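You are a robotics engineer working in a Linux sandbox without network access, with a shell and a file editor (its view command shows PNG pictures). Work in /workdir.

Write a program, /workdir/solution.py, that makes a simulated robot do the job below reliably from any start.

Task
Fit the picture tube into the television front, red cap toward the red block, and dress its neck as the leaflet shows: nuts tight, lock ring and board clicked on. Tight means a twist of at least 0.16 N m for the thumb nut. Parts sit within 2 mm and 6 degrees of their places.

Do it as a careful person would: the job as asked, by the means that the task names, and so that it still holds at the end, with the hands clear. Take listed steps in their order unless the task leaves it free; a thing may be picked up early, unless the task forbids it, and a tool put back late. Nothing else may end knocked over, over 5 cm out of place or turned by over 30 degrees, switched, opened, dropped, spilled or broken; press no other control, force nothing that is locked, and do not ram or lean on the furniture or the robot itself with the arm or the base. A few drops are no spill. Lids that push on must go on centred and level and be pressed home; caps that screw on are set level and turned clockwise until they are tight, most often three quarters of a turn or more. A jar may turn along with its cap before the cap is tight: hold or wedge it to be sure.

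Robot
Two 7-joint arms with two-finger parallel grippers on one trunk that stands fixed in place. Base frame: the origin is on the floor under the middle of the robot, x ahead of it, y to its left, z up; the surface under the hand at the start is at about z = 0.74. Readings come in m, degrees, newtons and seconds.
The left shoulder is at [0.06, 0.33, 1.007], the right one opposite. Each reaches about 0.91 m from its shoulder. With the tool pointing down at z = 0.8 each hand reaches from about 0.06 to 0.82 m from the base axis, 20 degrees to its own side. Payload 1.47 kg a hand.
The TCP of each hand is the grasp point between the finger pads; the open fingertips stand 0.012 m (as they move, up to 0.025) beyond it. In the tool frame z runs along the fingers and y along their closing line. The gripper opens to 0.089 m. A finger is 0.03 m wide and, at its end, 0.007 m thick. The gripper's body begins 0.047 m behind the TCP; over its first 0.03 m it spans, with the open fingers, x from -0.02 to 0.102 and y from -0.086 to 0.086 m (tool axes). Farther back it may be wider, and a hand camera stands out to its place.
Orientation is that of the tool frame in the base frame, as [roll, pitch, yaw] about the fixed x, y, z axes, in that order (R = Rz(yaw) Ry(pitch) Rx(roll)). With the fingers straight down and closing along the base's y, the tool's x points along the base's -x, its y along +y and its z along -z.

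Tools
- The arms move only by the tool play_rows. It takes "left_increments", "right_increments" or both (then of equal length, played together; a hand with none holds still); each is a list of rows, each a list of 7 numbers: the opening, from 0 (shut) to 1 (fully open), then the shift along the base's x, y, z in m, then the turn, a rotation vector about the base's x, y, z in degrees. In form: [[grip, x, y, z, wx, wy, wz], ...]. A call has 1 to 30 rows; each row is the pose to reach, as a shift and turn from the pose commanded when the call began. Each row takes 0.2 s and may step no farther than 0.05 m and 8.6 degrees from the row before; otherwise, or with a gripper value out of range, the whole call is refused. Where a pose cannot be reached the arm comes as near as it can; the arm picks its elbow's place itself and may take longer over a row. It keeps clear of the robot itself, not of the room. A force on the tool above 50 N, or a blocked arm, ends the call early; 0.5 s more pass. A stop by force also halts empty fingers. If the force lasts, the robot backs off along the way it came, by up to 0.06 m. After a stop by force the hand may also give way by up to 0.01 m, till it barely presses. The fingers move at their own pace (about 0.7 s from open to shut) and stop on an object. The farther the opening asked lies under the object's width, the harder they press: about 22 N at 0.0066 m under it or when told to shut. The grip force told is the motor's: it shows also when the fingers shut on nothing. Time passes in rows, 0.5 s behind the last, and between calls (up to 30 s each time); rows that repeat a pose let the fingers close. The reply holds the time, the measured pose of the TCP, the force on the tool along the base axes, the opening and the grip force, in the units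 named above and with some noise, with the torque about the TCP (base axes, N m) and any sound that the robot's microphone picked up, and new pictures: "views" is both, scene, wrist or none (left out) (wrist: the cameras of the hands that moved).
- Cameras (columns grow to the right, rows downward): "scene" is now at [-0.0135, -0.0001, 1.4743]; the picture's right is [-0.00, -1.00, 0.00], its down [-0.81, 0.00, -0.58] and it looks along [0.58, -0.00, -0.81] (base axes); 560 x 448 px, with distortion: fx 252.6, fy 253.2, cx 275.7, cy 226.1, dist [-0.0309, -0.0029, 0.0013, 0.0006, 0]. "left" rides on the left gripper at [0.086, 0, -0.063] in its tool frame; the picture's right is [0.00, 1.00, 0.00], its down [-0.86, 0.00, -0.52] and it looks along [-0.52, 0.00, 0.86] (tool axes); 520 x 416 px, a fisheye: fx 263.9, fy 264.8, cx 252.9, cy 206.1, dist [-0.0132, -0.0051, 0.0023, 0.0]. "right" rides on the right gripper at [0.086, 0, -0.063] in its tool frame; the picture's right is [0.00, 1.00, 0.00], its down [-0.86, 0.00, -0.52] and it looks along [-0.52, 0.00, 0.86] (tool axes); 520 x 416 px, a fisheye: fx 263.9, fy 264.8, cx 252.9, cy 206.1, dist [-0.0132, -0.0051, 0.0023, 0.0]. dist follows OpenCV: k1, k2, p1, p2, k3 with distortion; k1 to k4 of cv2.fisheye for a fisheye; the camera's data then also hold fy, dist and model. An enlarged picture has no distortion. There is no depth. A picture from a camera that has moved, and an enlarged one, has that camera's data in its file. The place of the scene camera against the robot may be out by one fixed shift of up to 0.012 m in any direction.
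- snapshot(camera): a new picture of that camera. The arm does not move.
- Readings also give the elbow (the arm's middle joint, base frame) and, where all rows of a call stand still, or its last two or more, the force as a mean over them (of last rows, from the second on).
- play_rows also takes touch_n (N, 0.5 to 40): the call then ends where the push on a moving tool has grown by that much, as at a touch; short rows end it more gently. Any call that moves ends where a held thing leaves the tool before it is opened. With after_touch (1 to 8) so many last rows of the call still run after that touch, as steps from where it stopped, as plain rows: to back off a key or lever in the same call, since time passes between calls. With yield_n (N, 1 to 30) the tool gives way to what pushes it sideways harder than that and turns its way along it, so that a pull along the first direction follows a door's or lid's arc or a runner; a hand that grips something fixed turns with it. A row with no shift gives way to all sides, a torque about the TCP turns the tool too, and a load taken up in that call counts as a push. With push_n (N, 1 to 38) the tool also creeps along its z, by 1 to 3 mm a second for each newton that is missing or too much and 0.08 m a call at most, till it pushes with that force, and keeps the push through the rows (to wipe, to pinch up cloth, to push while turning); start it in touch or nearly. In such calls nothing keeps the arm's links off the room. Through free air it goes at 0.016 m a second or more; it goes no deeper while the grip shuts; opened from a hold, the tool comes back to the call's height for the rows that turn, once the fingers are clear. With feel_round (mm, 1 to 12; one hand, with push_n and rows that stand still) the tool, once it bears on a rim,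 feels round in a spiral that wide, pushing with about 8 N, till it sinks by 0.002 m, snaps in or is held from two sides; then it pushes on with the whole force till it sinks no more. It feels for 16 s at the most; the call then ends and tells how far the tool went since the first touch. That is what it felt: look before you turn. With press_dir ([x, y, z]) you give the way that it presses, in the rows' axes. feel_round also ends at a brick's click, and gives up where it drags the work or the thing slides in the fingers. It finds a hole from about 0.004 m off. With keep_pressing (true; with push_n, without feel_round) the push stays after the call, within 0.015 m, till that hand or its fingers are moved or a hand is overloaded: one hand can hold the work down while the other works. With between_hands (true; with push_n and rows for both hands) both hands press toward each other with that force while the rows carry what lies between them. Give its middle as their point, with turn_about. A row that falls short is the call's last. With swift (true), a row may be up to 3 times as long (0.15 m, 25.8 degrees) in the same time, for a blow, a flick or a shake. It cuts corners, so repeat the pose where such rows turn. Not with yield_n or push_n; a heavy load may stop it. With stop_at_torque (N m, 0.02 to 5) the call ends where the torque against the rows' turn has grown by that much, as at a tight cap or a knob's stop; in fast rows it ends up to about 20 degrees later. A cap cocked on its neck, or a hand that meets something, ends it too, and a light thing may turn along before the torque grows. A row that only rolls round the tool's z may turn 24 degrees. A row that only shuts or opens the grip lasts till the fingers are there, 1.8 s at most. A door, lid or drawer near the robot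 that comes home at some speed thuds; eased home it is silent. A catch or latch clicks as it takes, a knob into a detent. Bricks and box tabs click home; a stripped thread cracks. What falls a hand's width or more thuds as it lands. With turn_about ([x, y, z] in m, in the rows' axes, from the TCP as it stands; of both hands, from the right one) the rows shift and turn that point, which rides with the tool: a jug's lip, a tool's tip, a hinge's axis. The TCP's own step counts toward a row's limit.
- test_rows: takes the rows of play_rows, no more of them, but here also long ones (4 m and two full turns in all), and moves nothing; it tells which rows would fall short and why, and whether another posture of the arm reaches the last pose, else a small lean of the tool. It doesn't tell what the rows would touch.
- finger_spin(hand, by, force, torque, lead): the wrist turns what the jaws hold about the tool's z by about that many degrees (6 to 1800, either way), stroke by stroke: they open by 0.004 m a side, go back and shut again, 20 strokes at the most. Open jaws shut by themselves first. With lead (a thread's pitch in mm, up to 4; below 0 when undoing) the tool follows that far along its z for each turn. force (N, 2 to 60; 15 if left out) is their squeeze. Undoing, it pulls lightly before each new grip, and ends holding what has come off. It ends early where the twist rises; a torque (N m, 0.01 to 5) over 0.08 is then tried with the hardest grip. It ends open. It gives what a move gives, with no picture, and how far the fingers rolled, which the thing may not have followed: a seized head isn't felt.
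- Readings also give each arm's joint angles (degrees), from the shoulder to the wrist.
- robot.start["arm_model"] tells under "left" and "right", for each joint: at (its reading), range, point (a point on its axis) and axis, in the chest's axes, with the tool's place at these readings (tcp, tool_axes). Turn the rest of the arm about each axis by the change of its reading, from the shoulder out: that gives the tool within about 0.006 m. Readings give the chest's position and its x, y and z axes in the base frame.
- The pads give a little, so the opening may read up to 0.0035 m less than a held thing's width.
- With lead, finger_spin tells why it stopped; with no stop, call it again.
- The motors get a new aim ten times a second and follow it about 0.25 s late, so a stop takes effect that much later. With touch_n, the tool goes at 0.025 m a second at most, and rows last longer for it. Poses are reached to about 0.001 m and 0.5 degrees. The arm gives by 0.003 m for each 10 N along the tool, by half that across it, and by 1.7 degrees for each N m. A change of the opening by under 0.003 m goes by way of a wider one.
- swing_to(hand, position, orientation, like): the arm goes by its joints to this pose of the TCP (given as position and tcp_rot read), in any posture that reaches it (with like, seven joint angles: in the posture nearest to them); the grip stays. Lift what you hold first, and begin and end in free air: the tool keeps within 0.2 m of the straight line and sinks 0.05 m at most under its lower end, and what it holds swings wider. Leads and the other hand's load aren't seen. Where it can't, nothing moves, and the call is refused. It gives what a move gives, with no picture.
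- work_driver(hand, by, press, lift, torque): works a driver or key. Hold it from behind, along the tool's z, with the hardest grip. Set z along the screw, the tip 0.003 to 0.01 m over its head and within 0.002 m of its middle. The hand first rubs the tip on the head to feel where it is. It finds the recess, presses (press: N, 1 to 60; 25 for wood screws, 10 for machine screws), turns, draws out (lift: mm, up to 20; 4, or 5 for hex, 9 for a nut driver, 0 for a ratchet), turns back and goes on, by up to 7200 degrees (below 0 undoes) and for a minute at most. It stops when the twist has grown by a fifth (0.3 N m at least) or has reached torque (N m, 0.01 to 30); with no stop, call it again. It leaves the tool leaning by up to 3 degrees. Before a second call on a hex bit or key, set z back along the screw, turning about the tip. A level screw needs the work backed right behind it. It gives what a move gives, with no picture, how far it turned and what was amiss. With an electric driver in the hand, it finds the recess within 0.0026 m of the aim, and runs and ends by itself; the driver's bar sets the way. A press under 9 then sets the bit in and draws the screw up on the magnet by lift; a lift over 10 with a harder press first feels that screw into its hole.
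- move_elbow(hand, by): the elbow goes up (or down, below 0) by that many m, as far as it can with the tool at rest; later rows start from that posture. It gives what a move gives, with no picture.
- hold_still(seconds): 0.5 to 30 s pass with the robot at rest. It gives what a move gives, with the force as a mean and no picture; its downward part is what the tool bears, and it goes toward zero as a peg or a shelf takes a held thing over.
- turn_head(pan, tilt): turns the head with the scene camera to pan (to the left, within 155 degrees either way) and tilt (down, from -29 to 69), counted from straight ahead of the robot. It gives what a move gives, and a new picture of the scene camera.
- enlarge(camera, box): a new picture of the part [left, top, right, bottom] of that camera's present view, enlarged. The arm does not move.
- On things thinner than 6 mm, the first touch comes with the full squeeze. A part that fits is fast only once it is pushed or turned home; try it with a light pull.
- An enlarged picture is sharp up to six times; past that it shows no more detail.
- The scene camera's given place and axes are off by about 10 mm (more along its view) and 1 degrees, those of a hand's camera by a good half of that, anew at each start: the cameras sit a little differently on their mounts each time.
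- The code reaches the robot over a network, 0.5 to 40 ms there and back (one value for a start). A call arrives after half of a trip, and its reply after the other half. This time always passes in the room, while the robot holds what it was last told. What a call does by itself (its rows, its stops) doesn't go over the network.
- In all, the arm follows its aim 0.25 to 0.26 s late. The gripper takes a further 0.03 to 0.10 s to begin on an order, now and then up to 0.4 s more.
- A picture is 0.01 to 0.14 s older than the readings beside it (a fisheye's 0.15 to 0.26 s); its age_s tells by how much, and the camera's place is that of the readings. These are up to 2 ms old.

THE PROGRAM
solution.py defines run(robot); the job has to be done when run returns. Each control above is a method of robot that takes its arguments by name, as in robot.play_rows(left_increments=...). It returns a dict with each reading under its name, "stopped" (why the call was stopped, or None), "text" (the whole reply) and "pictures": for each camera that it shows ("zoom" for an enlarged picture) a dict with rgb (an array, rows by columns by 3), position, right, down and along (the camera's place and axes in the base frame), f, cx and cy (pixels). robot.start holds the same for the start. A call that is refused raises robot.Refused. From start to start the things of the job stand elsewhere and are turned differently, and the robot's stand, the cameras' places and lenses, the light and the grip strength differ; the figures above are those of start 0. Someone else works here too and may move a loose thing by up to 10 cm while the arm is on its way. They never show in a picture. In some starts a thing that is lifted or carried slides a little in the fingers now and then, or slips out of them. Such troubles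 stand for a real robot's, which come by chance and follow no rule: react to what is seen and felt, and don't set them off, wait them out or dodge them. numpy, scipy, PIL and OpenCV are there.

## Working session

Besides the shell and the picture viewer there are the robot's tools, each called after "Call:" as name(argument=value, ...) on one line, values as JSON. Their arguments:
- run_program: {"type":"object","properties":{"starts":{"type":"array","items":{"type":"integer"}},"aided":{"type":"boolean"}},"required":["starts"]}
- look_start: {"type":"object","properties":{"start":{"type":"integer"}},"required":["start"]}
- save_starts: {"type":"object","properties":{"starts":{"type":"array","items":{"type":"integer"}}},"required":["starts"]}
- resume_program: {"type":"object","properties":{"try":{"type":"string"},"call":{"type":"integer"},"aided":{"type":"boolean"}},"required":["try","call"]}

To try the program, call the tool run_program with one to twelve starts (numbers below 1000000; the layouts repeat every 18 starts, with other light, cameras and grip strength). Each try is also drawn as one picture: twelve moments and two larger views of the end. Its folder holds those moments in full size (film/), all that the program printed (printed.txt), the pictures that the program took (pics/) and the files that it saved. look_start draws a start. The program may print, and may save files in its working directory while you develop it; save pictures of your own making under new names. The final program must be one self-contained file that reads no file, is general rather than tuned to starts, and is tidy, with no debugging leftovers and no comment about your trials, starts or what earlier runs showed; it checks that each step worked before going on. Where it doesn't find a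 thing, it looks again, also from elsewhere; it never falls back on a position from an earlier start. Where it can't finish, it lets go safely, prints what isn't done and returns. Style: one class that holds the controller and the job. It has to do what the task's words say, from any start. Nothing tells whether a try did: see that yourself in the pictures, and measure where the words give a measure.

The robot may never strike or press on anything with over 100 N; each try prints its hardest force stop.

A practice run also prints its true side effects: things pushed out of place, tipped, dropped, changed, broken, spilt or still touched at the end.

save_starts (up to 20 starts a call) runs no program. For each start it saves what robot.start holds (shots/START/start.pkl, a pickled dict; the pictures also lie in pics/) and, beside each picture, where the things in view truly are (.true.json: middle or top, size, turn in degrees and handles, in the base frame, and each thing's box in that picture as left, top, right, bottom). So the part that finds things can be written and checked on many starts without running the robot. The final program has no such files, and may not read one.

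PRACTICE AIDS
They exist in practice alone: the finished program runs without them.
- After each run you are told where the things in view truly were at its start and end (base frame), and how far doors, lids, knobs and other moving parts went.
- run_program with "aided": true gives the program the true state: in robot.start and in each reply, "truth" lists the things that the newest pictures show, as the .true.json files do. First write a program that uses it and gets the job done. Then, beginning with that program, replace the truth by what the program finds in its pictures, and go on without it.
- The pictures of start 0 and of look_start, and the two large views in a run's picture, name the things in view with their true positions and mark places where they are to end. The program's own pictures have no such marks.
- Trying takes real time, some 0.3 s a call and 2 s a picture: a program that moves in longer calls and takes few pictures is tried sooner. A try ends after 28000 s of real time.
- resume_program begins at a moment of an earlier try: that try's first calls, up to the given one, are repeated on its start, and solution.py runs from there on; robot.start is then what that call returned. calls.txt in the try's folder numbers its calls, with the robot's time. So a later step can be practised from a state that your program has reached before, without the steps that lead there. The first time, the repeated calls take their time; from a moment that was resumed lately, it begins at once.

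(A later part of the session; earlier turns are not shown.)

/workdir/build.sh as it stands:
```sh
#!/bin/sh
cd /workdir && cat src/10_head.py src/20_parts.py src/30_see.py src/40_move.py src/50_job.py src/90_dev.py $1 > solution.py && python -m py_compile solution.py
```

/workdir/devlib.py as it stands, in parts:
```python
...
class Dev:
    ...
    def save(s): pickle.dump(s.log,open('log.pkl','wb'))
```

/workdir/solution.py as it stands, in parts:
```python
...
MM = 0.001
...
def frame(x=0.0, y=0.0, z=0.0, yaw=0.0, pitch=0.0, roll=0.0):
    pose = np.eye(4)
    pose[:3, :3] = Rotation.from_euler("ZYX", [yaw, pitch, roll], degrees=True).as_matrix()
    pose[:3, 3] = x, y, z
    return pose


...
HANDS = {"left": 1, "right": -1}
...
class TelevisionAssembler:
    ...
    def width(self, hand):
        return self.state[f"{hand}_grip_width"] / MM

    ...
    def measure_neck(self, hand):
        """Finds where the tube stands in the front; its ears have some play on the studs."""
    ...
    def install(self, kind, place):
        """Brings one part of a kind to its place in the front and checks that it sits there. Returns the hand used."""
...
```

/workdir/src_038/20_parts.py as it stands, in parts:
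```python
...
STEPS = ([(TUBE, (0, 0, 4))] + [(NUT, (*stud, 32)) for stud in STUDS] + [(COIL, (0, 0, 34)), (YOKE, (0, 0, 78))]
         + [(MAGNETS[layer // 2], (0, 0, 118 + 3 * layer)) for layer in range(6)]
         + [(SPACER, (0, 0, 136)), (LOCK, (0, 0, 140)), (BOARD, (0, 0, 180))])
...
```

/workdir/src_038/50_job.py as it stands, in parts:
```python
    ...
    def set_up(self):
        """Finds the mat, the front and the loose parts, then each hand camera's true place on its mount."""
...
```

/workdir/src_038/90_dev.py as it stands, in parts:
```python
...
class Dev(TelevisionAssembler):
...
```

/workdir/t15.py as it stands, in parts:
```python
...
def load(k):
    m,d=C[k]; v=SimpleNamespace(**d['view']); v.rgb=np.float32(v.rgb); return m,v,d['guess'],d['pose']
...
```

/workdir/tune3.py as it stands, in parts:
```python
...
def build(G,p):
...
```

Call:
run_program(starts=[135,136,137,138,139,140])

```text
start 135: the program ran to its end; ended at 1131 s after 536 calls; force stops 0; side effects: none; picture: runs/039_start135/film.png
truly, at the start (base frame, m): television front middle [0.465, 0.015, 0.764], turned -90.0 degrees; picture tube middle [0.467, 0.277, 0.839], turned 175.0 degrees; degaussing coil middle [0.623, -0.323, 0.754], turned 45.0 degrees; deflection yoke middle [0.296, -0.069, 0.781], turned 15.0 degrees; purple magnet ring middle [0.34, -0.24, 0.756], turned 0.0 degrees; purple magnet ring middle [0.415, -0.31, 0.756], turned 0.0 degrees; red magnet ring middle [0.415, -0.17, 0.756], turned 0.0 degrees; red magnet ring middle [0.34, -0.31, 0.756], turned 0.0 degrees; blue magnet ring middle [0.415, -0.38, 0.756], turned 0.0 degrees; blue magnet ring middle [0.34, -0.17, 0.756], turned 0.0 degrees; spacer ring middle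 [0.415, -0.24, 0.756], turned -90.0 degrees; thumb nut middle [0.328, 0.381, 0.757], turned -127.0 degrees; thumb nut middle [0.336, 0.286, 0.757], turned 127.0 degrees; thumb nut middle [0.34, 0.245, 0.757], turned -90.0 degrees; thumb nut middle [0.34, 0.185, 0.757], turned -90.0 degrees; lock ring middle [0.34, -0.38, 0.753], turned -90.0 degrees
truly, at the end (base frame, m): television front middle [0.461, 0.016, 0.764], turned -91.0 degrees; picture tube middle [0.461, 0.016, 0.843], turned -91.0 degrees; degaussing coil middle [0.462, 0.017, 0.789], turned -91.0 degrees; deflection yoke middle [0.46, 0.016, 0.859], turned 14.0 degrees; purple magnet ring middle [0.46, 0.016, 0.869], turned 86.0 degrees; purple magnet ring middle [0.46, 0.016, 0.866], turned 89.0 degrees; red magnet ring middle [0.46, 0.016, 0.875], turned 89.0 degrees; red magnet ring middle [0.461, 0.016, 0.872], turned 89.0 degrees; blue magnet ring middle [0.46, 0.016, 0.881], turned 88.0 degrees; blue magnet ring middle [0.46, 0.016, 0.878], turned 89.0 degrees; spacer ring middle [0.461, 0.016, 0.884], turned -70.0 degrees; thumb nut middle [0.529, 0.097, 0.783], turned 169.0 degrees; thumb nut middle [0.397, 0.1, 0.783], turned 88.0 degrees; thumb nut middle [0.525, -0.067, 0.783], turned -98.0 degrees; thumb nut middle [0.393, -0.064, 0.783], turned -157.0 degrees; lock ring middle [0.461, 0.016, 0.894], turned -29.0 degrees
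A thumb nut is tight at 0.24 N m.
A thumb nut is tight at 0.27 N m.
A thumb nut is tight at 0.30 N m.
A thumb nut is tight at 0.26 N m.
The television is assembled.

start 136: the program ran to its end; ended at 1158 s after 528 calls; force stops 0; side effects: none; picture: runs/039_start136/film.png
truly, at the start (base frame, m): television front middle [0.615, 0.065, 0.764], turned -90.0 degrees; picture tube middle [0.635, 0.325, 0.839], turned -90.0 degrees; degaussing coil middle [0.77, -0.288, 0.754], turned 115.0 degrees; deflection yoke middle [0.684, -0.1, 0.781], turned 124.0 degrees; purple magnet ring middle [0.49, -0.19, 0.756], turned 0.0 degrees; purple magnet ring middle [0.565, -0.26, 0.756], turned 0.0 degrees; red magnet ring middle [0.565, -0.12, 0.756], turned 0.0 degrees; red magnet ring middle [0.49, -0.26, 0.756], turned 0.0 degrees; blue magnet ring middle [0.565, -0.33, 0.756], turned 0.0 degrees; blue magnet ring middle [0.49, -0.12, 0.756], turned 0.0 degrees; spacer ring middle [0.565, -0.19, 0.756], turned -90.0 degrees; thumb nut middle [0.49, 0.415, 0.757], turned -90.0 degrees; thumb nut middle [0.49, 0.355, 0.757], turned -90.0 degrees; thumb nut middle [0.474, 0.3, 0.757], turned -30.0 degrees; thumb nut middle [0.49, 0.235, 0.757], turned -90.0 degrees; lock ring middle [0.49, -0.33, 0.753], turned -90.0 degrees
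truly, at the end (base frame, m): television front middle [0.614, 0.065, 0.764], turned -91.0 degrees; picture tube middle [0.614, 0.066, 0.843], turned -91.0 degrees; degaussing coil middle [0.617, 0.065, 0.789], turned -90.0 degrees; deflection yoke middle [0.614, 0.066, 0.859], turned 123.0 degrees; purple magnet ring middle [0.615, 0.066, 0.869], turned -91.0 degrees; purple magnet ring middle [0.614, 0.066, 0.866], turned 90.0 degrees; red magnet ring middle [0.615, 0.066, 0.872], turned -91.0 degrees; red magnet ring middle [0.614, 0.066, 0.875], turned 89.0 degrees; blue magnet ring middle [0.615, 0.066, 0.878], turned 89.0 degrees; blue magnet ring middle [0.614, 0.067, 0.881], turned -91.0 degrees; spacer ring middle [0.614, 0.065, 0.884], turned -53.0 degrees; thumb nut middle [0.547, -0.016, 0.783], turned -160.0 degrees; thumb nut middle [0.681, 0.146, 0.783], turned -129.0 degrees; thumb nut middle [0.679, -0.018, 0.783], turned -70.0 degrees; thumb nut middle [0.549, 0.148, 0.783], turned -126.0 degrees; lock ring middle [0.614, 0.066, 0.894], turned -55.0 degrees
A thumb nut is tight at 0.23 N m.
A thumb nut is tight at 0.32 N m.
A thumb nut is tight at 0.29 N m.
A thumb nut is tight at 0.38 N m.
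The television is assembled.

start 137: the program ran to its end; ended at 1112 s after 536 calls; force stops 0; side effects: none; picture: runs/039_start137/film.png
truly, at the start (base frame, m): television front middle [0.461, 0.021, 0.764], turned -90.0 degrees; picture tube middle [0.48, 0.281, 0.839], turned -90.0 degrees; degaussing coil middle [0.568, -0.405, 0.754], turned 45.0 degrees; deflection yoke middle [0.511, -0.157, 0.781], turned -46.0 degrees; purple magnet ring middle [0.337, -0.234, 0.756], turned 0.0 degrees; purple magnet ring middle [0.413, -0.304, 0.756], turned 0.0 degrees; red magnet ring middle [0.412, -0.164, 0.756], turned 0.0 degrees; red magnet ring middle [0.338, -0.304, 0.756], turned 0.0 degrees; blue magnet ring middle [0.413, -0.374, 0.756], turned 0.0 degrees; blue magnet ring middle [0.337, -0.164, 0.756], turned 0.0 degrees; spacer ring middle [0.412, -0.234, 0.756], turned -90.0 degrees; thumb nut middle [0.344, 0.362, 0.757], turned 105.0 degrees; thumb nut middle [0.335, 0.311, 0.757], turned -90.0 degrees; thumb nut middle [0.335, 0.251, 0.757], turned -90.0 degrees; thumb nut middle [0.336, 0.191, 0.757], turned -90.0 degrees; lock ring middle [0.324, -0.37, 0.753], turned 147.0 degrees
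truly, at the end (base frame, m): television front middle [0.461, 0.022, 0.764], turned -90.0 degrees; picture tube middle [0.462, 0.022, 0.843], turned -90.0 degrees; degaussing coil middle [0.462, 0.023, 0.789], turned -90.0 degrees; deflection yoke middle [0.461, 0.022, 0.859], turned -15.0 degrees; purple magnet ring middle [0.462, 0.023, 0.866], turned 91.0 degrees; purple magnet ring middle [0.462, 0.023, 0.869], turned 91.0 degrees; red magnet ring middle [0.461, 0.023, 0.875], turned 91.0 degrees; red magnet ring middle [0.462, 0.022, 0.872], turned 91.0 degrees; blue magnet ring middle [0.461, 0.023, 0.878], turned 91.0 degrees; blue magnet ring middle [0.462, 0.022, 0.881], turned 90.0 degrees; spacer ring middle [0.462, 0.022, 0.884], turned -60.0 degrees; thumb nut middle [0.396, -0.06, 0.783], turned -7.0 degrees; thumb nut middle [0.526, 0.104, 0.783], turned -126.0 degrees; thumb nut middle [0.394, 0.104, 0.783], turned -124.0 degrees; thumb nut middle [0.528, -0.06, 0.783], turned -118.0 degrees; lock ring middle [0.462, 0.022, 0.894], turned 175.0 degrees
A thumb nut is tight at 0.34 N m.
A thumb nut is tight at 0.25 N m.
A thumb nut is tight at 0.25 N m.
A thumb nut is tight at 0.29 N m.
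The television is assembled.

start 138: the program ran to its end; ended at 1166 s after 556 calls; force stops 0; side effects: none; picture: runs/039_start138/film.png
truly, at the start (base frame, m): television front middle [0.565, 0.065, 0.764], turned -90.0 degrees; picture tube middle [0.585, 0.325, 0.839], turned -90.0 degrees; degaussing coil middle [0.657, -0.375, 0.755], turned -72.0 degrees; deflection yoke middle [0.424, -0.051, 0.781], turned -97.0 degrees; purple magnet ring middle [0.44, -0.19, 0.756], turned 0.0 degrees; purple magnet ring middle [0.515, -0.26, 0.756], turned 0.0 degrees; red magnet ring middle [0.515, -0.12, 0.756], turned 0.0 degrees; red magnet ring middle [0.44, -0.26, 0.756], turned 0.0 degrees; blue magnet ring middle [0.515, -0.33, 0.756], turned 0.0 degrees; blue magnet ring middle [0.44, -0.12, 0.756], turned 0.0 degrees; spacer ring middle [0.515, -0.19, 0.756], turned -90.0 degrees; thumb nut middle [0.44, 0.415, 0.757], turned -90.0 degrees; thumb nut middle [0.448, 0.369, 0.757], turned 75.0 degrees; thumb nut middle [0.44, 0.295, 0.757], turned -90.0 degrees; thumb nut middle [0.44, 0.235, 0.757], turned -90.0 degrees; lock ring middle [0.423, -0.344, 0.753], turned 23.0 degrees
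truly, at the end (base frame, m): television front middle [0.564, 0.066, 0.764], turned -91.0 degrees; picture tube middle [0.564, 0.067, 0.843], turned -91.0 degrees; degaussing coil middle [0.566, 0.066, 0.789], turned -91.0 degrees; deflection yoke middle [0.564, 0.067, 0.859], turned -71.0 degrees; purple magnet ring middle [0.564, 0.067, 0.866], turned -93.0 degrees; purple magnet ring middle [0.564, 0.066, 0.869], turned 88.0 degrees; red magnet ring middle [0.564, 0.067, 0.872], turned 88.0 degrees; red magnet ring middle [0.564, 0.066, 0.875], turned 88.0 degrees; blue magnet ring middle [0.563, 0.067, 0.881], turned 89.0 degrees; blue magnet ring middle [0.564, 0.067, 0.878], turned 88.0 degrees; spacer ring middle [0.564, 0.067, 0.884], turned -68.0 degrees; thumb nut middle [0.497, -0.015, 0.783], turned -157.0 degrees; thumb nut middle [0.499, 0.149, 0.783], turned 25.0 degrees; thumb nut middle [0.631, 0.147, 0.783], turned -110.0 degrees; thumb nut middle [0.629, -0.017, 0.783], turned -128.0 degrees; lock ring middle [0.564, 0.067, 0.894], turned 51.0 degrees
A thumb nut is tight at 0.21 N m.
A thumb nut is tight at 0.27 N m.
A thumb nut is tight at 0.37 N m.
A thumb nut is tight at 0.25 N m.
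The television is assembled.

start 139: the program ran to its end; ended at 1195 s after 578 calls; force stops 0; side effects: none; picture: runs/039_start139/film.png
truly, at the start (base frame, m): television front middle [0.479, 0.168, 0.764], turned -116.0 degrees; picture tube middle [0.485, 0.425, 0.839], turned -90.0 degrees; degaussing coil middle [0.615, -0.244, 0.753], turned -158.0 degrees; deflection yoke middle [0.498, -0.064, 0.781], turned -156.0 degrees; purple magnet ring middle [0.34, -0.09, 0.756], turned 0.0 degrees; purple magnet ring middle [0.415, -0.16, 0.756], turned 0.0 degrees; red magnet ring middle [0.415, -0.02, 0.756], turned 0.0 degrees; red magnet ring middle [0.34, -0.16, 0.756], turned 0.0 degrees; blue magnet ring middle [0.415, -0.23, 0.756], turned 0.0 degrees; blue magnet ring middle [0.34, -0.02, 0.756], turned 0.0 degrees; spacer ring middle [0.415, -0.09, 0.756], turned -90.0 degrees; thumb nut middle [0.34, 0.515, 0.757], turned -90.0 degrees; thumb nut middle [0.34, 0.455, 0.757], turned -90.0 degrees; thumb nut middle [0.34, 0.395, 0.757], turned -90.0 degrees; thumb nut middle [0.34, 0.335, 0.757], turned -90.0 degrees; lock ring middle [0.34, -0.23, 0.753], turned -90.0 degrees
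truly, at the end (base frame, m): television front middle [0.477, 0.17, 0.764], turned -116.0 degrees; picture tube middle [0.476, 0.17, 0.843], turned -117.0 degrees; degaussing coil middle [0.479, 0.168, 0.789], turned -115.0 degrees; deflection yoke middle [0.476, 0.17, 0.859], turned -122.0 degrees; purple magnet ring middle [0.477, 0.17, 0.869], turned 63.0 degrees; purple magnet ring middle [0.477, 0.17, 0.866], turned 63.0 degrees; red magnet ring middle [0.477, 0.17, 0.872], turned 63.0 degrees; red magnet ring middle [0.477, 0.17, 0.875], turned 63.0 degrees; blue magnet ring middle [0.477, 0.17, 0.878], turned 63.0 degrees; blue magnet ring middle [0.477, 0.17, 0.881], turned 63.0 degrees; spacer ring middle [0.477, 0.169, 0.884], turned -93.0 degrees; thumb nut middle [0.381, 0.126, 0.783], turned -94.0 degrees; thumb nut middle [0.572, 0.214, 0.783], turned -168.0 degrees; thumb nut middle [0.454, 0.273, 0.783], turned -119.0 degrees; thumb nut middle [0.499, 0.067, 0.783], turned -166.0 degrees; lock ring middle [0.476, 0.17, 0.894], turned -55.0 degrees
A thumb nut is tight at 0.26 N m.
A thumb nut is tight at 0.29 N m.
A thumb nut is tight at 0.26 N m.
A thumb nut is tight at 0.27 N m.
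The television is assembled.

start 140: the program ran to its end; ended at 3105 s after 1339 calls; force stops 3, the hardest at 50 N; side effects: none; picture: runs/039_start140/film.png
truly, at the start (base frame, m): television front middle [0.51, 0.075, 0.764], turned -90.0 degrees; picture tube middle [0.53, 0.335, 0.839], turned -90.0 degrees; degaussing coil middle [0.609, -0.364, 0.754], turned 157.0 degrees; deflection yoke middle [0.644, -0.212, 0.781], turned 96.0 degrees; purple magnet ring middle [0.385, -0.18, 0.756], turned 0.0 degrees; purple magnet ring middle [0.46, -0.25, 0.756], turned 0.0 degrees; red magnet ring middle [0.46, -0.11, 0.756], turned 0.0 degrees; red magnet ring middle [0.385, -0.25, 0.756], turned 0.0 degrees; blue magnet ring middle [0.46, -0.32, 0.756], turned 0.0 degrees; blue magnet ring middle [0.385, -0.11, 0.756], turned 0.0 degrees; spacer ring middle [0.46, -0.18, 0.756], turned -90.0 degrees; thumb nut middle [0.384, 0.425, 0.757], turned -90.0 degrees; thumb nut middle [0.371, 0.344, 0.757], turned 0.0 degrees; thumb nut middle [0.385, 0.305, 0.757], turned -90.0 degrees; thumb nut middle [0.385, 0.234, 0.757], turned -33.0 degrees; lock ring middle [0.385, -0.32, 0.753], turned -90.0 degrees
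truly, at the end (base frame, m): television front middle [0.512, 0.078, 0.764], turned -92.0 degrees; picture tube middle [0.51, 0.079, 0.843], turned -92.0 degrees; degaussing coil middle [0.518, 0.1, 0.799], turned -97.0 degrees; deflection yoke middle [0.51, 0.078, 0.859], turned 58.0 degrees; purple magnet ring middle [0.51, 0.078, 0.866], turned 29.0 degrees; purple magnet ring middle [0.511, 0.078, 0.869], turned 29.0 degrees; red magnet ring middle [0.475, -0.003, 0.751], turned 23.0 degrees; red magnet ring middle [0.51, 0.079, 0.872], turned 22.0 degrees; blue magnet ring middle [0.46, -0.32, 0.756], turned 0.0 degrees; blue magnet ring middle [0.385, -0.11, 0.756], turned 0.0 degrees; spacer ring middle [0.46, -0.18, 0.756], turned -90.0 degrees; thumb nut middle [0.443, -0.002, 0.783], turned 170.0 degrees; thumb nut middle [0.448, 0.162, 0.783], turned -34.0 degrees; thumb nut middle [0.575, -0.006, 0.783], turned -131.0 degrees; thumb nut middle [0.58, 0.158, 0.783], turned -67.0 degrees; lock ring middle [0.385, -0.32, 0.753], turned -90.0 degrees
A thumb nut is tight at 0.34 N m.
A thumb nut is tight at 0.29 N m.
A thumb nut is tight at 0.27 N m.
A thumb nut is tight at 0.29 N m.
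Stopped: the red ring is not to be found within reach. Not done: red ring, blue ring, blue ring, spacer, lock ring, board.
```

View /workdir/runs/039_start140/film.png

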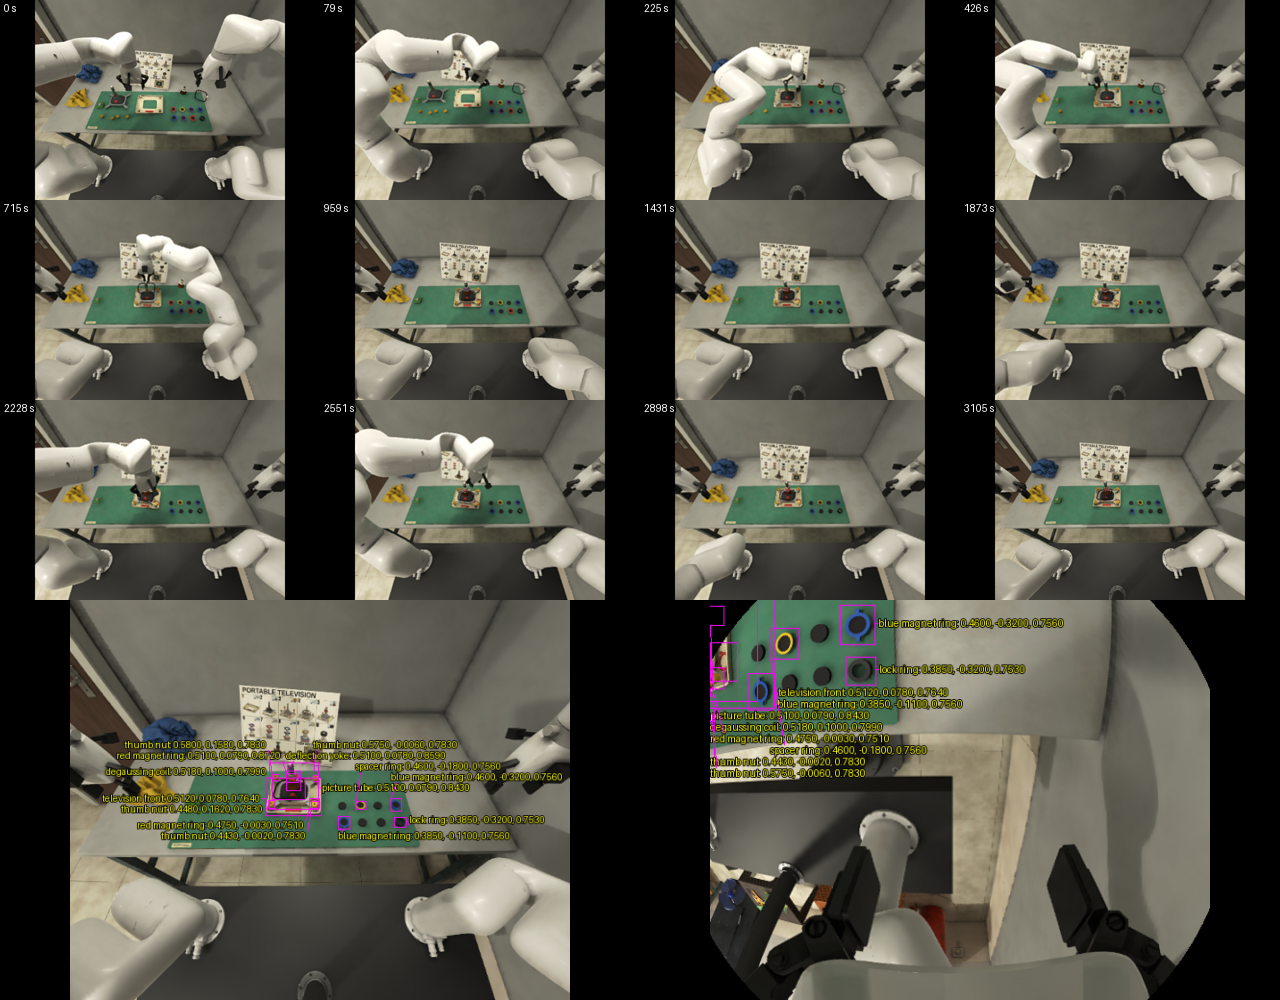

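```bash
cd /workdir && ls runs/039_start140 && ls runs/039_start140/pics | wc -l && ls runs/039_start140/pics | head -80 | tr '\n' ' ' && head -5 runs/039_start140/calls.txt && grep -n -i "stop\|force" runs/039_start140/calls.txt | head -20 | cut -c1-200
```

```text
calls.txt
film
film.png
pics
printed.txt
solution.py
646
000_left.json 000_left.png 000_right.json 000_right.png 000_scene.json 000_scene.png 006_scene.json 006_scene.png 007_zoom.json 007_zoom.png 008_zoom.json 008_zoom.png 009_zoom.json 009_zoom.png 010_zoom.json 010_zoom.png 011_zoom.json 011_zoom.png 012_zoom.json 012_zoom.png 016_zoom.json 016_zoom.png 020_zoom.json 020_zoom.png 025_zoom.json 025_zoom.png 029_zoom.json 029_zoom.png 034_zoom.json 034_zoom.png 041_zoom.json 041_zoom.png 045_zoom.json 045_zoom.png 049_zoom.json 049_zoom.png 054_zoom.json 054_zoom.png 058_zoom.json 058_zoom.png 062_zoom.json 062_zoom.png 072_zoom.json 072_zoom.png 073_zoom.json 073_zoom.png 080_zoom.json 080_zoom.png 083_zoom.json 083_zoom.png 085_zoom.json 085_zoom.png 094_zoom.json 094_zoom.png 095_zoom.json 095_zoom.png 1001_zoom.json 1001_zoom.png 1014_zoom.json 1014_zoom.png 1017_zoom.json 1017_zoom.png 1020_zoom.json 1020_zoom.png 1036_zoom.json 1036_zoom.png 1039_zoom.json 1039_zoom.png 1042_zoom.json 1042_zoom.png 1056_zoom.json 1056_zoom.png 1059_zoom.json 1059_zoom.png 1062_zoom.json 1062_zoom.png 1074_zoom.json 1074_zoom.png 1077_zoom.json 1077_zoom.png 1 6.5 s play_rows
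2 8.1 s move_elbow
3 14.5 s play_rows
4 15.5 s turn_head
5 15.5 s enlarge
```

```bash
cd /workdir && cat montage.py | head -30; grep -n turn_head runs/039_start140/calls.txt | cut -c1-60; ls runs/039_start140/pics | grep png | sort -n | tr '\n' ' ' | sed 's/_zoom.png//g; s/_scene.png/S/g'; cat runs/039_start140/pics/062_zoom.json
```

```text
import sys
from PIL import Image
def montage(files,out,cols=3,scale=1.0):
    ims=[Image.open(f).convert('RGB') for f in files]
    if scale!=1: ims=[i.resize((int(i.width*scale),int(i.height*scale)),Image.LANCZOS) for i in ims]
    w=max(i.width for i in ims);h=max(i.height for i in ims)
    rows=(len(ims)+cols-1)//cols
    W=Image.new('RGB',(w*min(cols,len(ims)),h*rows))
    for k,i in enumerate(ims): W.paste(i,((k%cols)*w,(k//cols)*h))
    W.save(out)
if __name__=='__main__':
    montage(sys.argv[4:],sys.argv[1],int(sys.argv[2]),float(sys.argv[3]))
4:4 15.5 s turn_head
198:198 403.3 s turn_head
272:272 546.7 s turn_head
459:459 958.6 s turn_head
588:588 1290.1 s turn_head
701:701 1603.2 s turn_head
919:919 2113.7 s turn_head
1040:1040 2420.5 s turn_head
1174:1174 2709.9 s turn_head
1194:1194 2743.0 s turn_head
1323:1323 3080.7 s turn_head
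000_left.png 000_right.png 000S 006S 007 008 009 010 011 012 016 020 025 029 034 041 045 049 054 058 062 072 073 080 083 085 094 095 144 147 155 156 222 226 230 233 235S 236 237 238 239 240 241 243 245 252 253 302 314S 315 316 317 318 319 320 323 330 331 378 380 384 390 394 395 404 406 407 409 418 419 420 428 431 435 438 440 447 448 456 458 467 468 475 478 487 488 495 497 511S 512 513 514 515 516 517 519 528 529 536 539 543 546 556 559 564 577 581 584 597 600 603 615 618 621 630 633 636 645S 646 647 648 649 650 651 655 658 661 674 677 681 694 697 700 712 715 718 727 730 734 745 748 751 762S 763 764 765 766 767 768 772 775 778 783 786 789 802 805 808 813 816 819 829 832 836 845 848 851 862 864 866 868 871 873 875 877 880 882 885 888 891 893 901 904 907 916 919 922 928 931 934 943 946 949 954 957 960 970 973 976 985S 986 987 988 989 990 991 995 998 1001 1014 1017 1020 1036 1039 1042 1056 1059 1062 1074 1077 1080 1093 1096 1099 1108S 1109 1110 1111 1112 1113 1114 1117 1120 1123 1126 1129 1131 1133 1135 1139 1141 1143 1145 1147 1149 1152 1155 1158 1167 1170 1173 1184 1187 1190 1199 1202 1205 1211 1214 1217 1226 1229 1232 1244S 1245 1246 1247 1248 1249 1250 1253 1256 1259 1262 1264S 1265 1266 1267 1268 1269 1270 1273 1277 1280 1283 1285 1287 1289 1291 1295 1297 1299 1301 1303 1305 1310 1313 1316 1325 1328 1331 1345 1348 1351 1361 1364 1367 1375 1379 1382 1386 1390 1393 1395S 1396 1397 1398 1399 1400 1401 1404 1407 1410 {"position": [0.6219, 0.3409, 1.0446], "right": [-0.0033, -1.0, 0.0016], "down": [-0.8557, 0.0037, 0.5175], "along": [-0.5175, 0.0004, -0.8557], "f": 486.8, "cx": 244.9, "cy": 374.7, "age_s": 0.245}
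```

```bash
cd /workdir && cat > mon.py <<'E'
import sys,glob
from PIL import Image, ImageDraw
run,cols,size=sys.argv[1],int(sys.argv[2]),int(sys.argv[3]); ns=sys.argv[4:]
rows=(len(ns)+cols-1)//cols
W=Image.new('RGB',(size*cols,size*rows))
for k,n in enumerate(ns):
    im=Image.open(glob.glob(f'runs/{run}/pics/{int(n):03d}_*.png')[0]).convert('RGB'); s=size/max(im.size)
    im=im.resize((int(im.width*s),int(im.height*s)),Image.LANCZOS); ImageDraw.Draw(im).text((3,3),n,fill=(255,255,0))
    W.paste(im,((k%cols)*size,(k//cols)*size))
W.save('pics/m.png')
E
python mon.py 039_start140 5 300 438 440 447 448 456 458 467 468 475 478 487 488 495 497 519 528 529 536 539 543 546 556 559 564 577
```

```text
(no output)
```

View /workdir/pics/m.png

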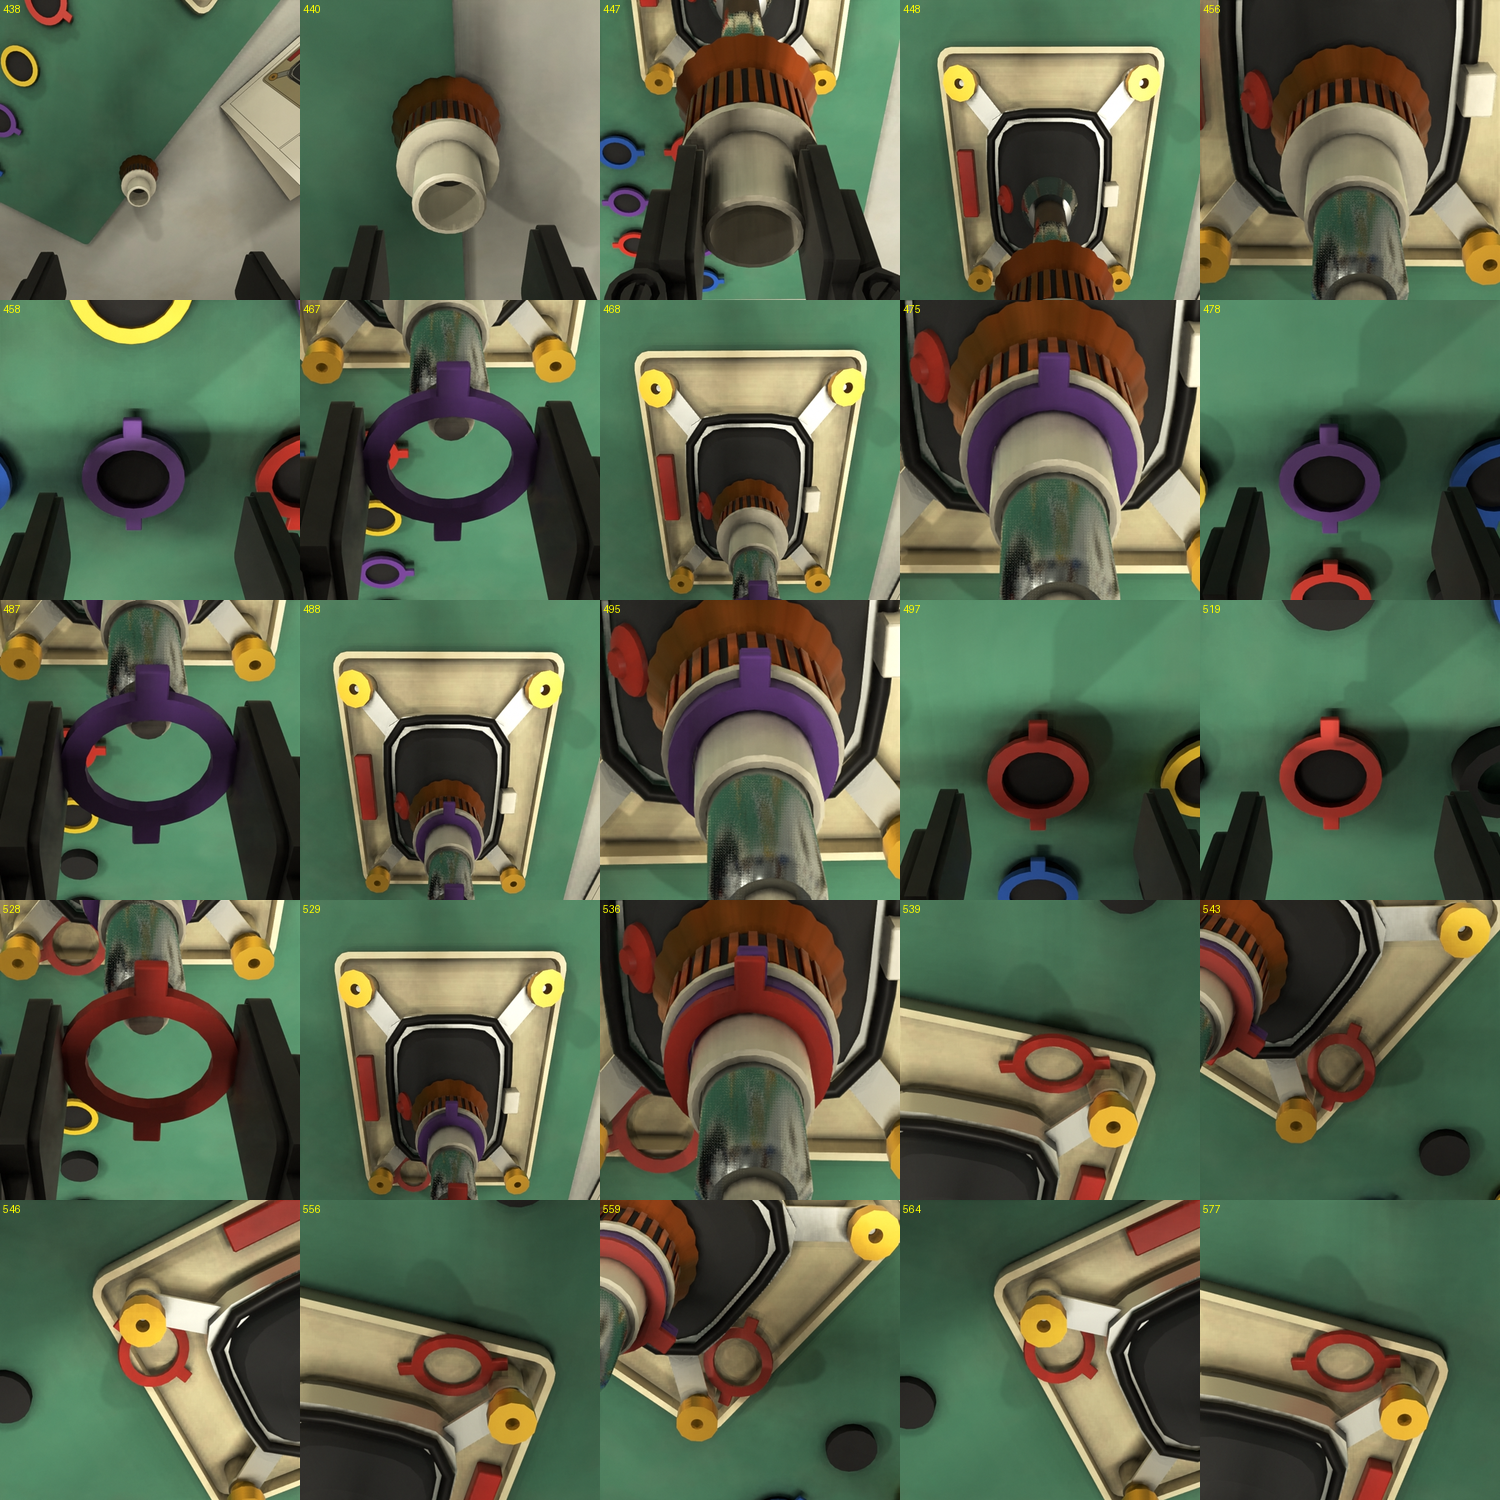

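```bash
cd /workdir && python mon.py 039_start140 6 260 597 615 630 655 674 694 712 727 745 772 783 802 813 829 845 901 916 928 943 954 970 995 1014 1036 1056 1074 1093 1152 1167 1184 1199 1211 1226 1310 1345 1375; sed -n 440,530p runs/039_start140/calls.txt | tr '\n' ';' | cut -c1-3000
```

```text
440 921.8 s play_rows;441 923.3 s play_rows;442 924.2 s play_rows;443 926.8 s play_rows;444 926.8 s enlarge;445 932.9 s play_rows;446 932.9 s enlarge;447 934.0 s play_rows;448 935.9 s play_rows;449 938.8 s play_rows;450 940.3 s play_rows;451 941.2 s play_rows;452 942.6 s play_rows;453 945.1 s play_rows;454 948.9 s play_rows;455 950.0 s play_rows;456 951.2 s play_rows;457 952.7 s play_rows;458 957.6 s play_rows;459 958.6 s turn_head;460 958.7 s enlarge;461 958.7 s enlarge;462 958.7 s enlarge;463 958.8 s enlarge;464 958.8 s enlarge;465 958.8 s enlarge;466 964.8 s play_rows;467 964.8 s enlarge;468 965.9 s play_rows;469 967.8 s play_rows;470 970.9 s play_rows;471 972.4 s play_rows;472 973.7 s play_rows;473 975.0 s play_rows;474 977.6 s play_rows;475 983.5 s play_rows;476 983.5 s enlarge;477 984.0 s enlarge;478 985.3 s play_rows;479 987.0 s play_rows;480 993.6 s play_rows;481 994.9 s play_rows;482 995.8 s play_rows;483 998.3 s play_rows;484 998.3 s enlarge;485 1005.1 s play_rows;486 1006.0 s play_rows;487 1006.1 s enlarge;488 1010.4 s play_rows;489 1011.3 s play_rows;490 1011.4 s enlarge;491 1015.7 s play_rows;492 1016.6 s play_rows;493 1016.6 s enlarge;494 1028.9 s play_rows;495 1035.2 s play_rows;496 1036.6 s play_rows;497 1038.1 s play_rows;498 1039.2 s play_rows;499 1040.7 s play_rows;500 1047.0 s play_rows;501 1051.6 s play_rows;502 1052.6 s play_rows;503 1052.6 s enlarge;504 1056.9 s play_rows;505 1057.8 s play_rows;506 1057.8 s enlarge;507 1059.3 s move_elbow;508 1063.7 s play_rows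;509 1064.6 s play_rows;510 1064.6 s enlarge;511 1079.0 s play_rows;512 1085.5 s play_rows;513 1086.6 s play_rows;514 1087.8 s play_rows;515 1089.3 s play_rows;516 1090.4 s play_rows;517 1091.9 s play_rows;518 1092.8 s move_elbow;519 1099.3 s play_rows;520 1100.4 s play_rows;521 1104.9 s play_rows;522 1105.8 s play_rows;523 1105.9 s enlarge;524 1107.8 s move_elbow;525 1112.2 s play_rows;526 1113.1 s play_rows;527 1113.1 s enlarge;528 1117.5 s play_rows;529 1118.4 s play_rows;530 1118.4 s enlarge;
```

View /workdir/pics/m.png

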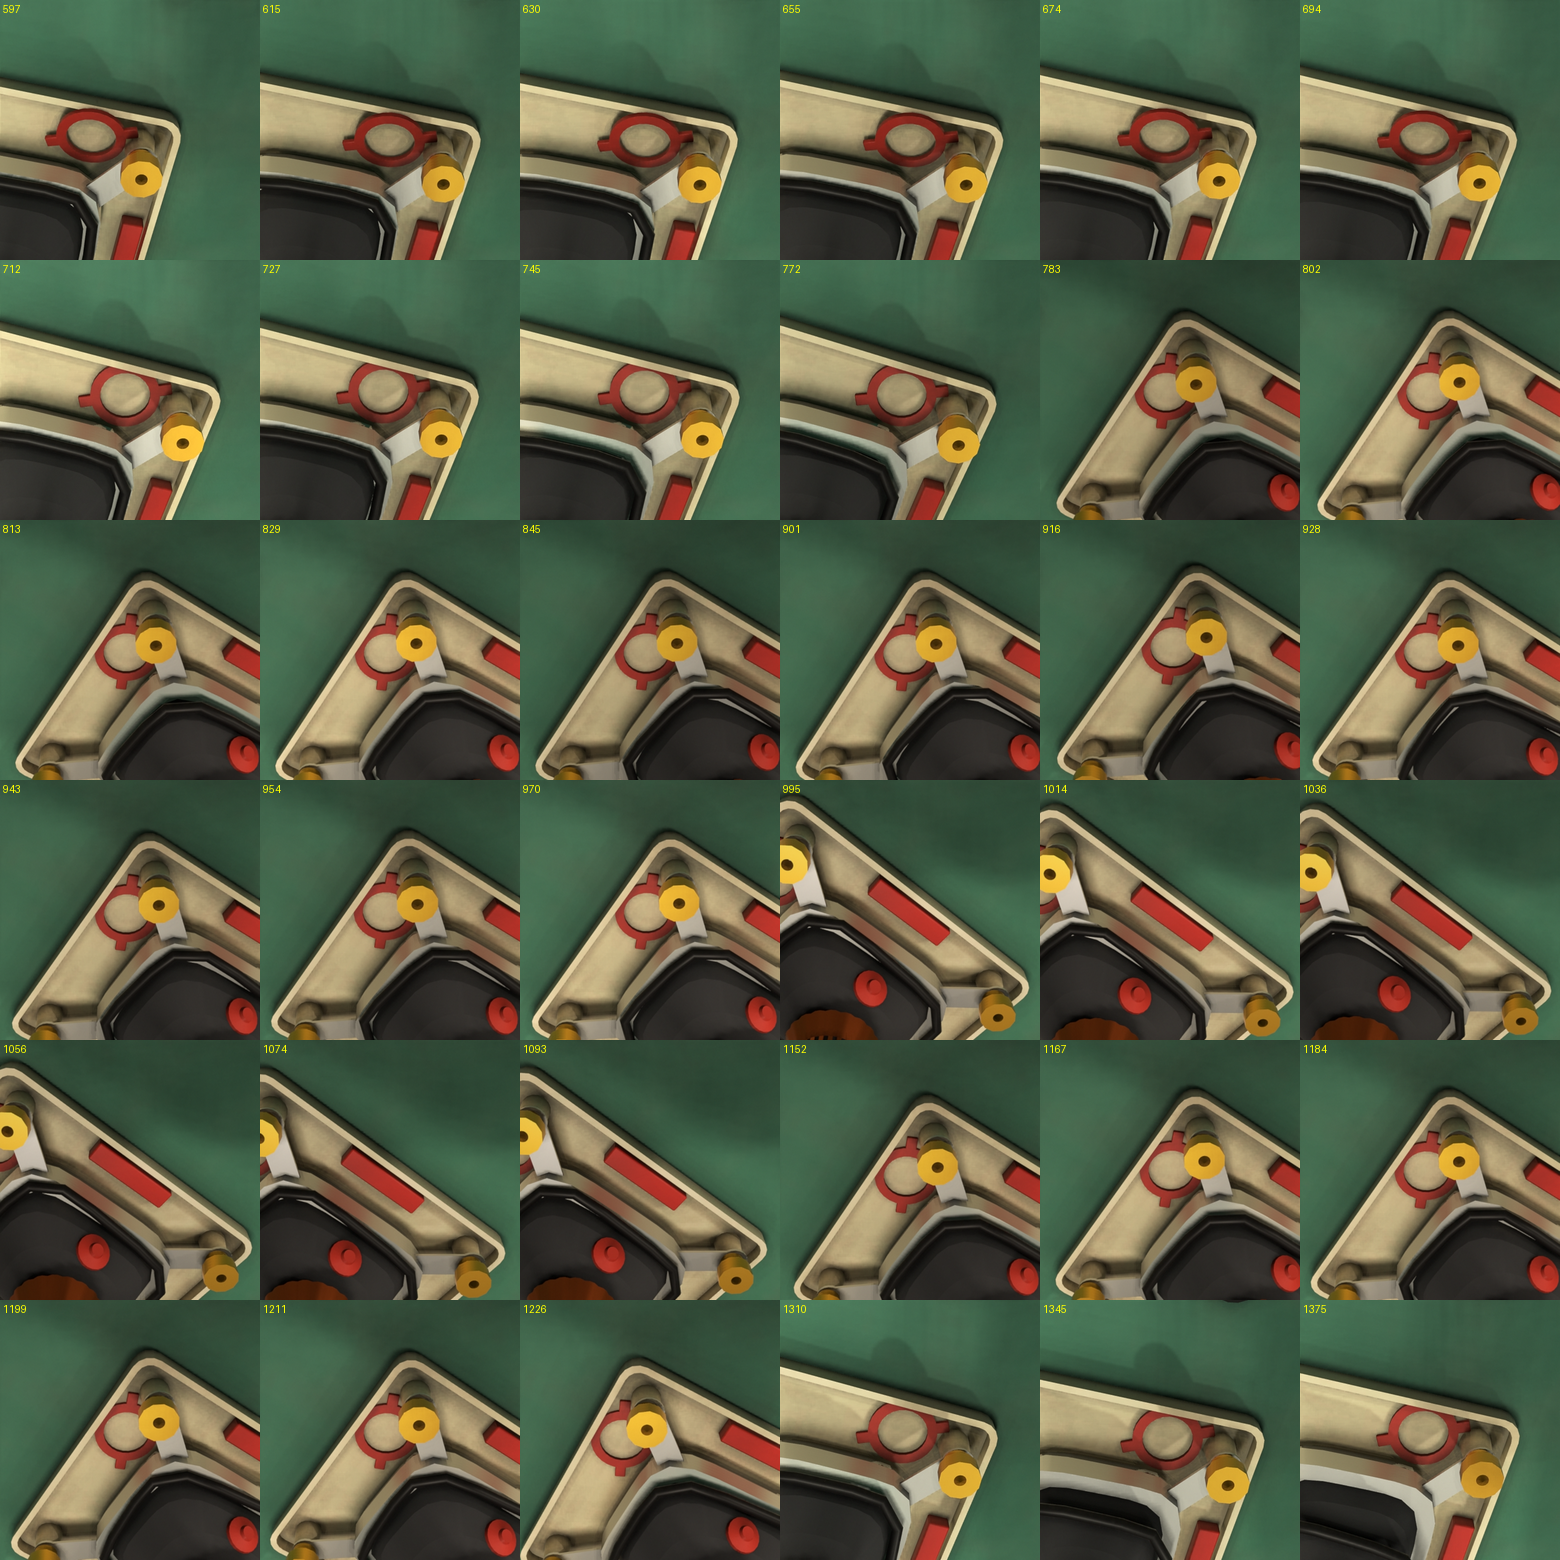

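```bash
cd /workdir && cat > x11.py <<'E'

def ONLY(d):
    d.todo=list(STEPS)
    def run_():
        d.set_up()
        keep={k:getattr(d,k) for k in ('lens','mount','stated_mount','front','mat','scene_shift','shoulder')}
        keep['loose']=[(t.kind.name,t.pose) for t in d.loose]
        pickle.dump(keep,open('setup.pkl','wb'))
    d.run=run_
E
./build.sh x11.py
```

```text
(no output)
```

Call:
run_program(starts=[140,135], aided=true)

```text
start 140: the program ran to its end; ended at 90 s after 45 calls; force stops 0; side effects: none; picture: runs/040_start140/film.png
truly, at the start (base frame, m): television front middle [0.51, 0.075, 0.764], turned -90.0 degrees; picture tube middle [0.53, 0.335, 0.839], turned -90.0 degrees; degaussing coil middle [0.609, -0.364, 0.754], turned 157.0 degrees; deflection yoke middle [0.644, -0.212, 0.781], turned 96.0 degrees; purple magnet ring middle [0.385, -0.18, 0.756], turned 0.0 degrees; purple magnet ring middle [0.46, -0.25, 0.756], turned 0.0 degrees; red magnet ring middle [0.46, -0.11, 0.756], turned 0.0 degrees; red magnet ring middle [0.385, -0.25, 0.756], turned 0.0 degrees; blue magnet ring middle [0.46, -0.32, 0.756], turned 0.0 degrees; blue magnet ring middle [0.385, -0.11, 0.756], turned 0.0 degrees; spacer ring middle [0.46, -0.18, 0.756], turned -90.0 degrees; thumb nut middle [0.384, 0.425, 0.757], turned -90.0 degrees; thumb nut middle [0.371, 0.344, 0.757], turned 0.0 degrees; thumb nut middle [0.385, 0.305, 0.757], turned -90.0 degrees; thumb nut middle [0.385, 0.234, 0.757], turned -33.0 degrees; lock ring middle [0.385, -0.32, 0.753], turned -90.0 degrees
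truly, at the end (base frame, m): television front middle [0.51, 0.075, 0.764], turned -90.0 degrees; picture tube middle [0.53, 0.335, 0.839], turned -90.0 degrees; degaussing coil middle [0.609, -0.364, 0.754], turned 157.0 degrees; deflection yoke middle [0.644, -0.212, 0.781], turned 96.0 degrees; purple magnet ring middle [0.385, -0.18, 0.756], turned 0.0 degrees; purple magnet ring middle [0.46, -0.25, 0.756], turned 0.0 degrees; red magnet ring middle [0.46, -0.11, 0.756], turned 0.0 degrees; red magnet ring middle [0.385, -0.25, 0.756], turned 0.0 degrees; blue magnet ring middle [0.46, -0.32, 0.756], turned 0.0 degrees; blue magnet ring middle [0.385, -0.11, 0.756], turned 0.0 degrees; spacer ring middle [0.46, -0.18, 0.756], turned -90.0 degrees; thumb nut middle [0.384, 0.425, 0.757], turned -90.0 degrees; thumb nut middle [0.371, 0.344, 0.757], turned 0.0 degrees; thumb nut middle [0.385, 0.305, 0.757], turned -90.0 degrees; thumb nut middle [0.385, 0.234, 0.757], turned -33.0 degrees; lock ring middle [0.385, -0.32, 0.753], turned -90.0 degrees

start 135: the program ran to its end; ended at 87 s after 43 calls; force stops 0; side effects: none; picture: runs/040_start135/film.png
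truly, at the start (base frame, m): television front middle [0.465, 0.015, 0.764], turned -90.0 degrees; picture tube middle [0.467, 0.277, 0.839], turned 175.0 degrees; degaussing coil middle [0.623, -0.323, 0.754], turned 45.0 degrees; deflection yoke middle [0.296, -0.069, 0.781], turned 15.0 degrees; purple magnet ring middle [0.34, -0.24, 0.756], turned 0.0 degrees; purple magnet ring middle [0.415, -0.31, 0.756], turned 0.0 degrees; red magnet ring middle [0.415, -0.17, 0.756], turned 0.0 degrees; red magnet ring middle [0.34, -0.31, 0.756], turned 0.0 degrees; blue magnet ring middle [0.415, -0.38, 0.756], turned 0.0 degrees; blue magnet ring middle [0.34, -0.17, 0.756], turned 0.0 degrees; spacer ring middle [0.415, -0.24, 0.756], turned -90.0 degrees; thumb nut middle [0.328, 0.381, 0.757], turned -127.0 degrees; thumb nut middle [0.336, 0.286, 0.757], turned 127.0 degrees; thumb nut middle [0.34, 0.245, 0.757], turned -90.0 degrees; thumb nut middle [0.34, 0.185, 0.757], turned -90.0 degrees; lock ring middle [0.34, -0.38, 0.753], turned -90.0 degrees
truly, at the end (base frame, m): television front middle [0.465, 0.015, 0.764], turned -90.0 degrees; picture tube middle [0.467, 0.277, 0.839], turned 175.0 degrees; degaussing coil middle [0.623, -0.323, 0.754], turned 45.0 degrees; deflection yoke middle [0.296, -0.069, 0.781], turned 15.0 degrees; purple magnet ring middle [0.34, -0.24, 0.756], turned 0.0 degrees; purple magnet ring middle [0.415, -0.31, 0.756], turned 0.0 degrees; red magnet ring middle [0.415, -0.17, 0.756], turned 0.0 degrees; red magnet ring middle [0.34, -0.31, 0.756], turned 0.0 degrees; blue magnet ring middle [0.415, -0.38, 0.756], turned 0.0 degrees; blue magnet ring middle [0.34, -0.17, 0.756], turned 0.0 degrees; spacer ring middle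 [0.415, -0.24, 0.756], turned -90.0 degrees; thumb nut middle [0.328, 0.381, 0.757], turned -127.0 degrees; thumb nut middle [0.336, 0.286, 0.757], turned 127.0 degrees; thumb nut middle [0.34, 0.245, 0.757], turned -90.0 degrees; thumb nut middle [0.34, 0.185, 0.757], turned -90.0 degrees; lock ring middle [0.34, -0.38, 0.753], turned -90.0 degrees
```

```bash
cd /workdir && cat > mkres.py <<'E'
# usage: mkres.py START DONE hook.py  -> builds solution.py that resumes with DONE steps fitted
import pickle,sys,base64,zlib,numpy as np,subprocess
k=pickle.load(open(f'runs/040_start{sys.argv[1]}/setup.pkl','rb'))
for c in k['lens'].values(): c['rgb']=np.zeros(np.shape(c['rgb']),np.uint8)
open('/tmp/res.py','w').write(f'''
import base64,zlib
KEEP=pickle.loads(zlib.decompress(base64.b64decode({base64.b64encode(zlib.compress(pickle.dumps(k)))!r})))
DONE={sys.argv[2]}
def restore(robot):
    robot.start['pictures']=KEEP['lens']
    d=Dev(robot); kinds={{k.name:k for k,_ in STEPS}}
    for k,v in KEEP.items(): setattr(d,k,v)
    d.todo=STEPS[DONE:]; d.fitted=[(k,frame(*np.array(p)*MM)) for k,p in STEPS[:DONE]]
    d.loose=[SimpleNamespace(kind=kinds[n],pose=p,upright=False) for n,p in KEEP['loose'] if all(k.name!=n for k,_ in d.fitted)]
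    d.opening={{h:d.width(h) for h in HANDS}}
    d.measure_neck('right')
    return d
'''+open(sys.argv[3]).read())
subprocess.run(['./build.sh','/tmp/res.py'])
E
cat > x12.py <<'E'
def run(robot):
    d=restore(robot); t0=d.state['t']; loc=d.locate
    def locate(thing):
        if d.state['t']>t0+330: raise RuntimeError('enough')
        return loc(thing)
    d.locate=locate
    try: d.install(*d.todo[0])
    except Exception: traceback.print_exc()
E
python mkres.py 140 10 x12.py
```

```text
(no output)
```

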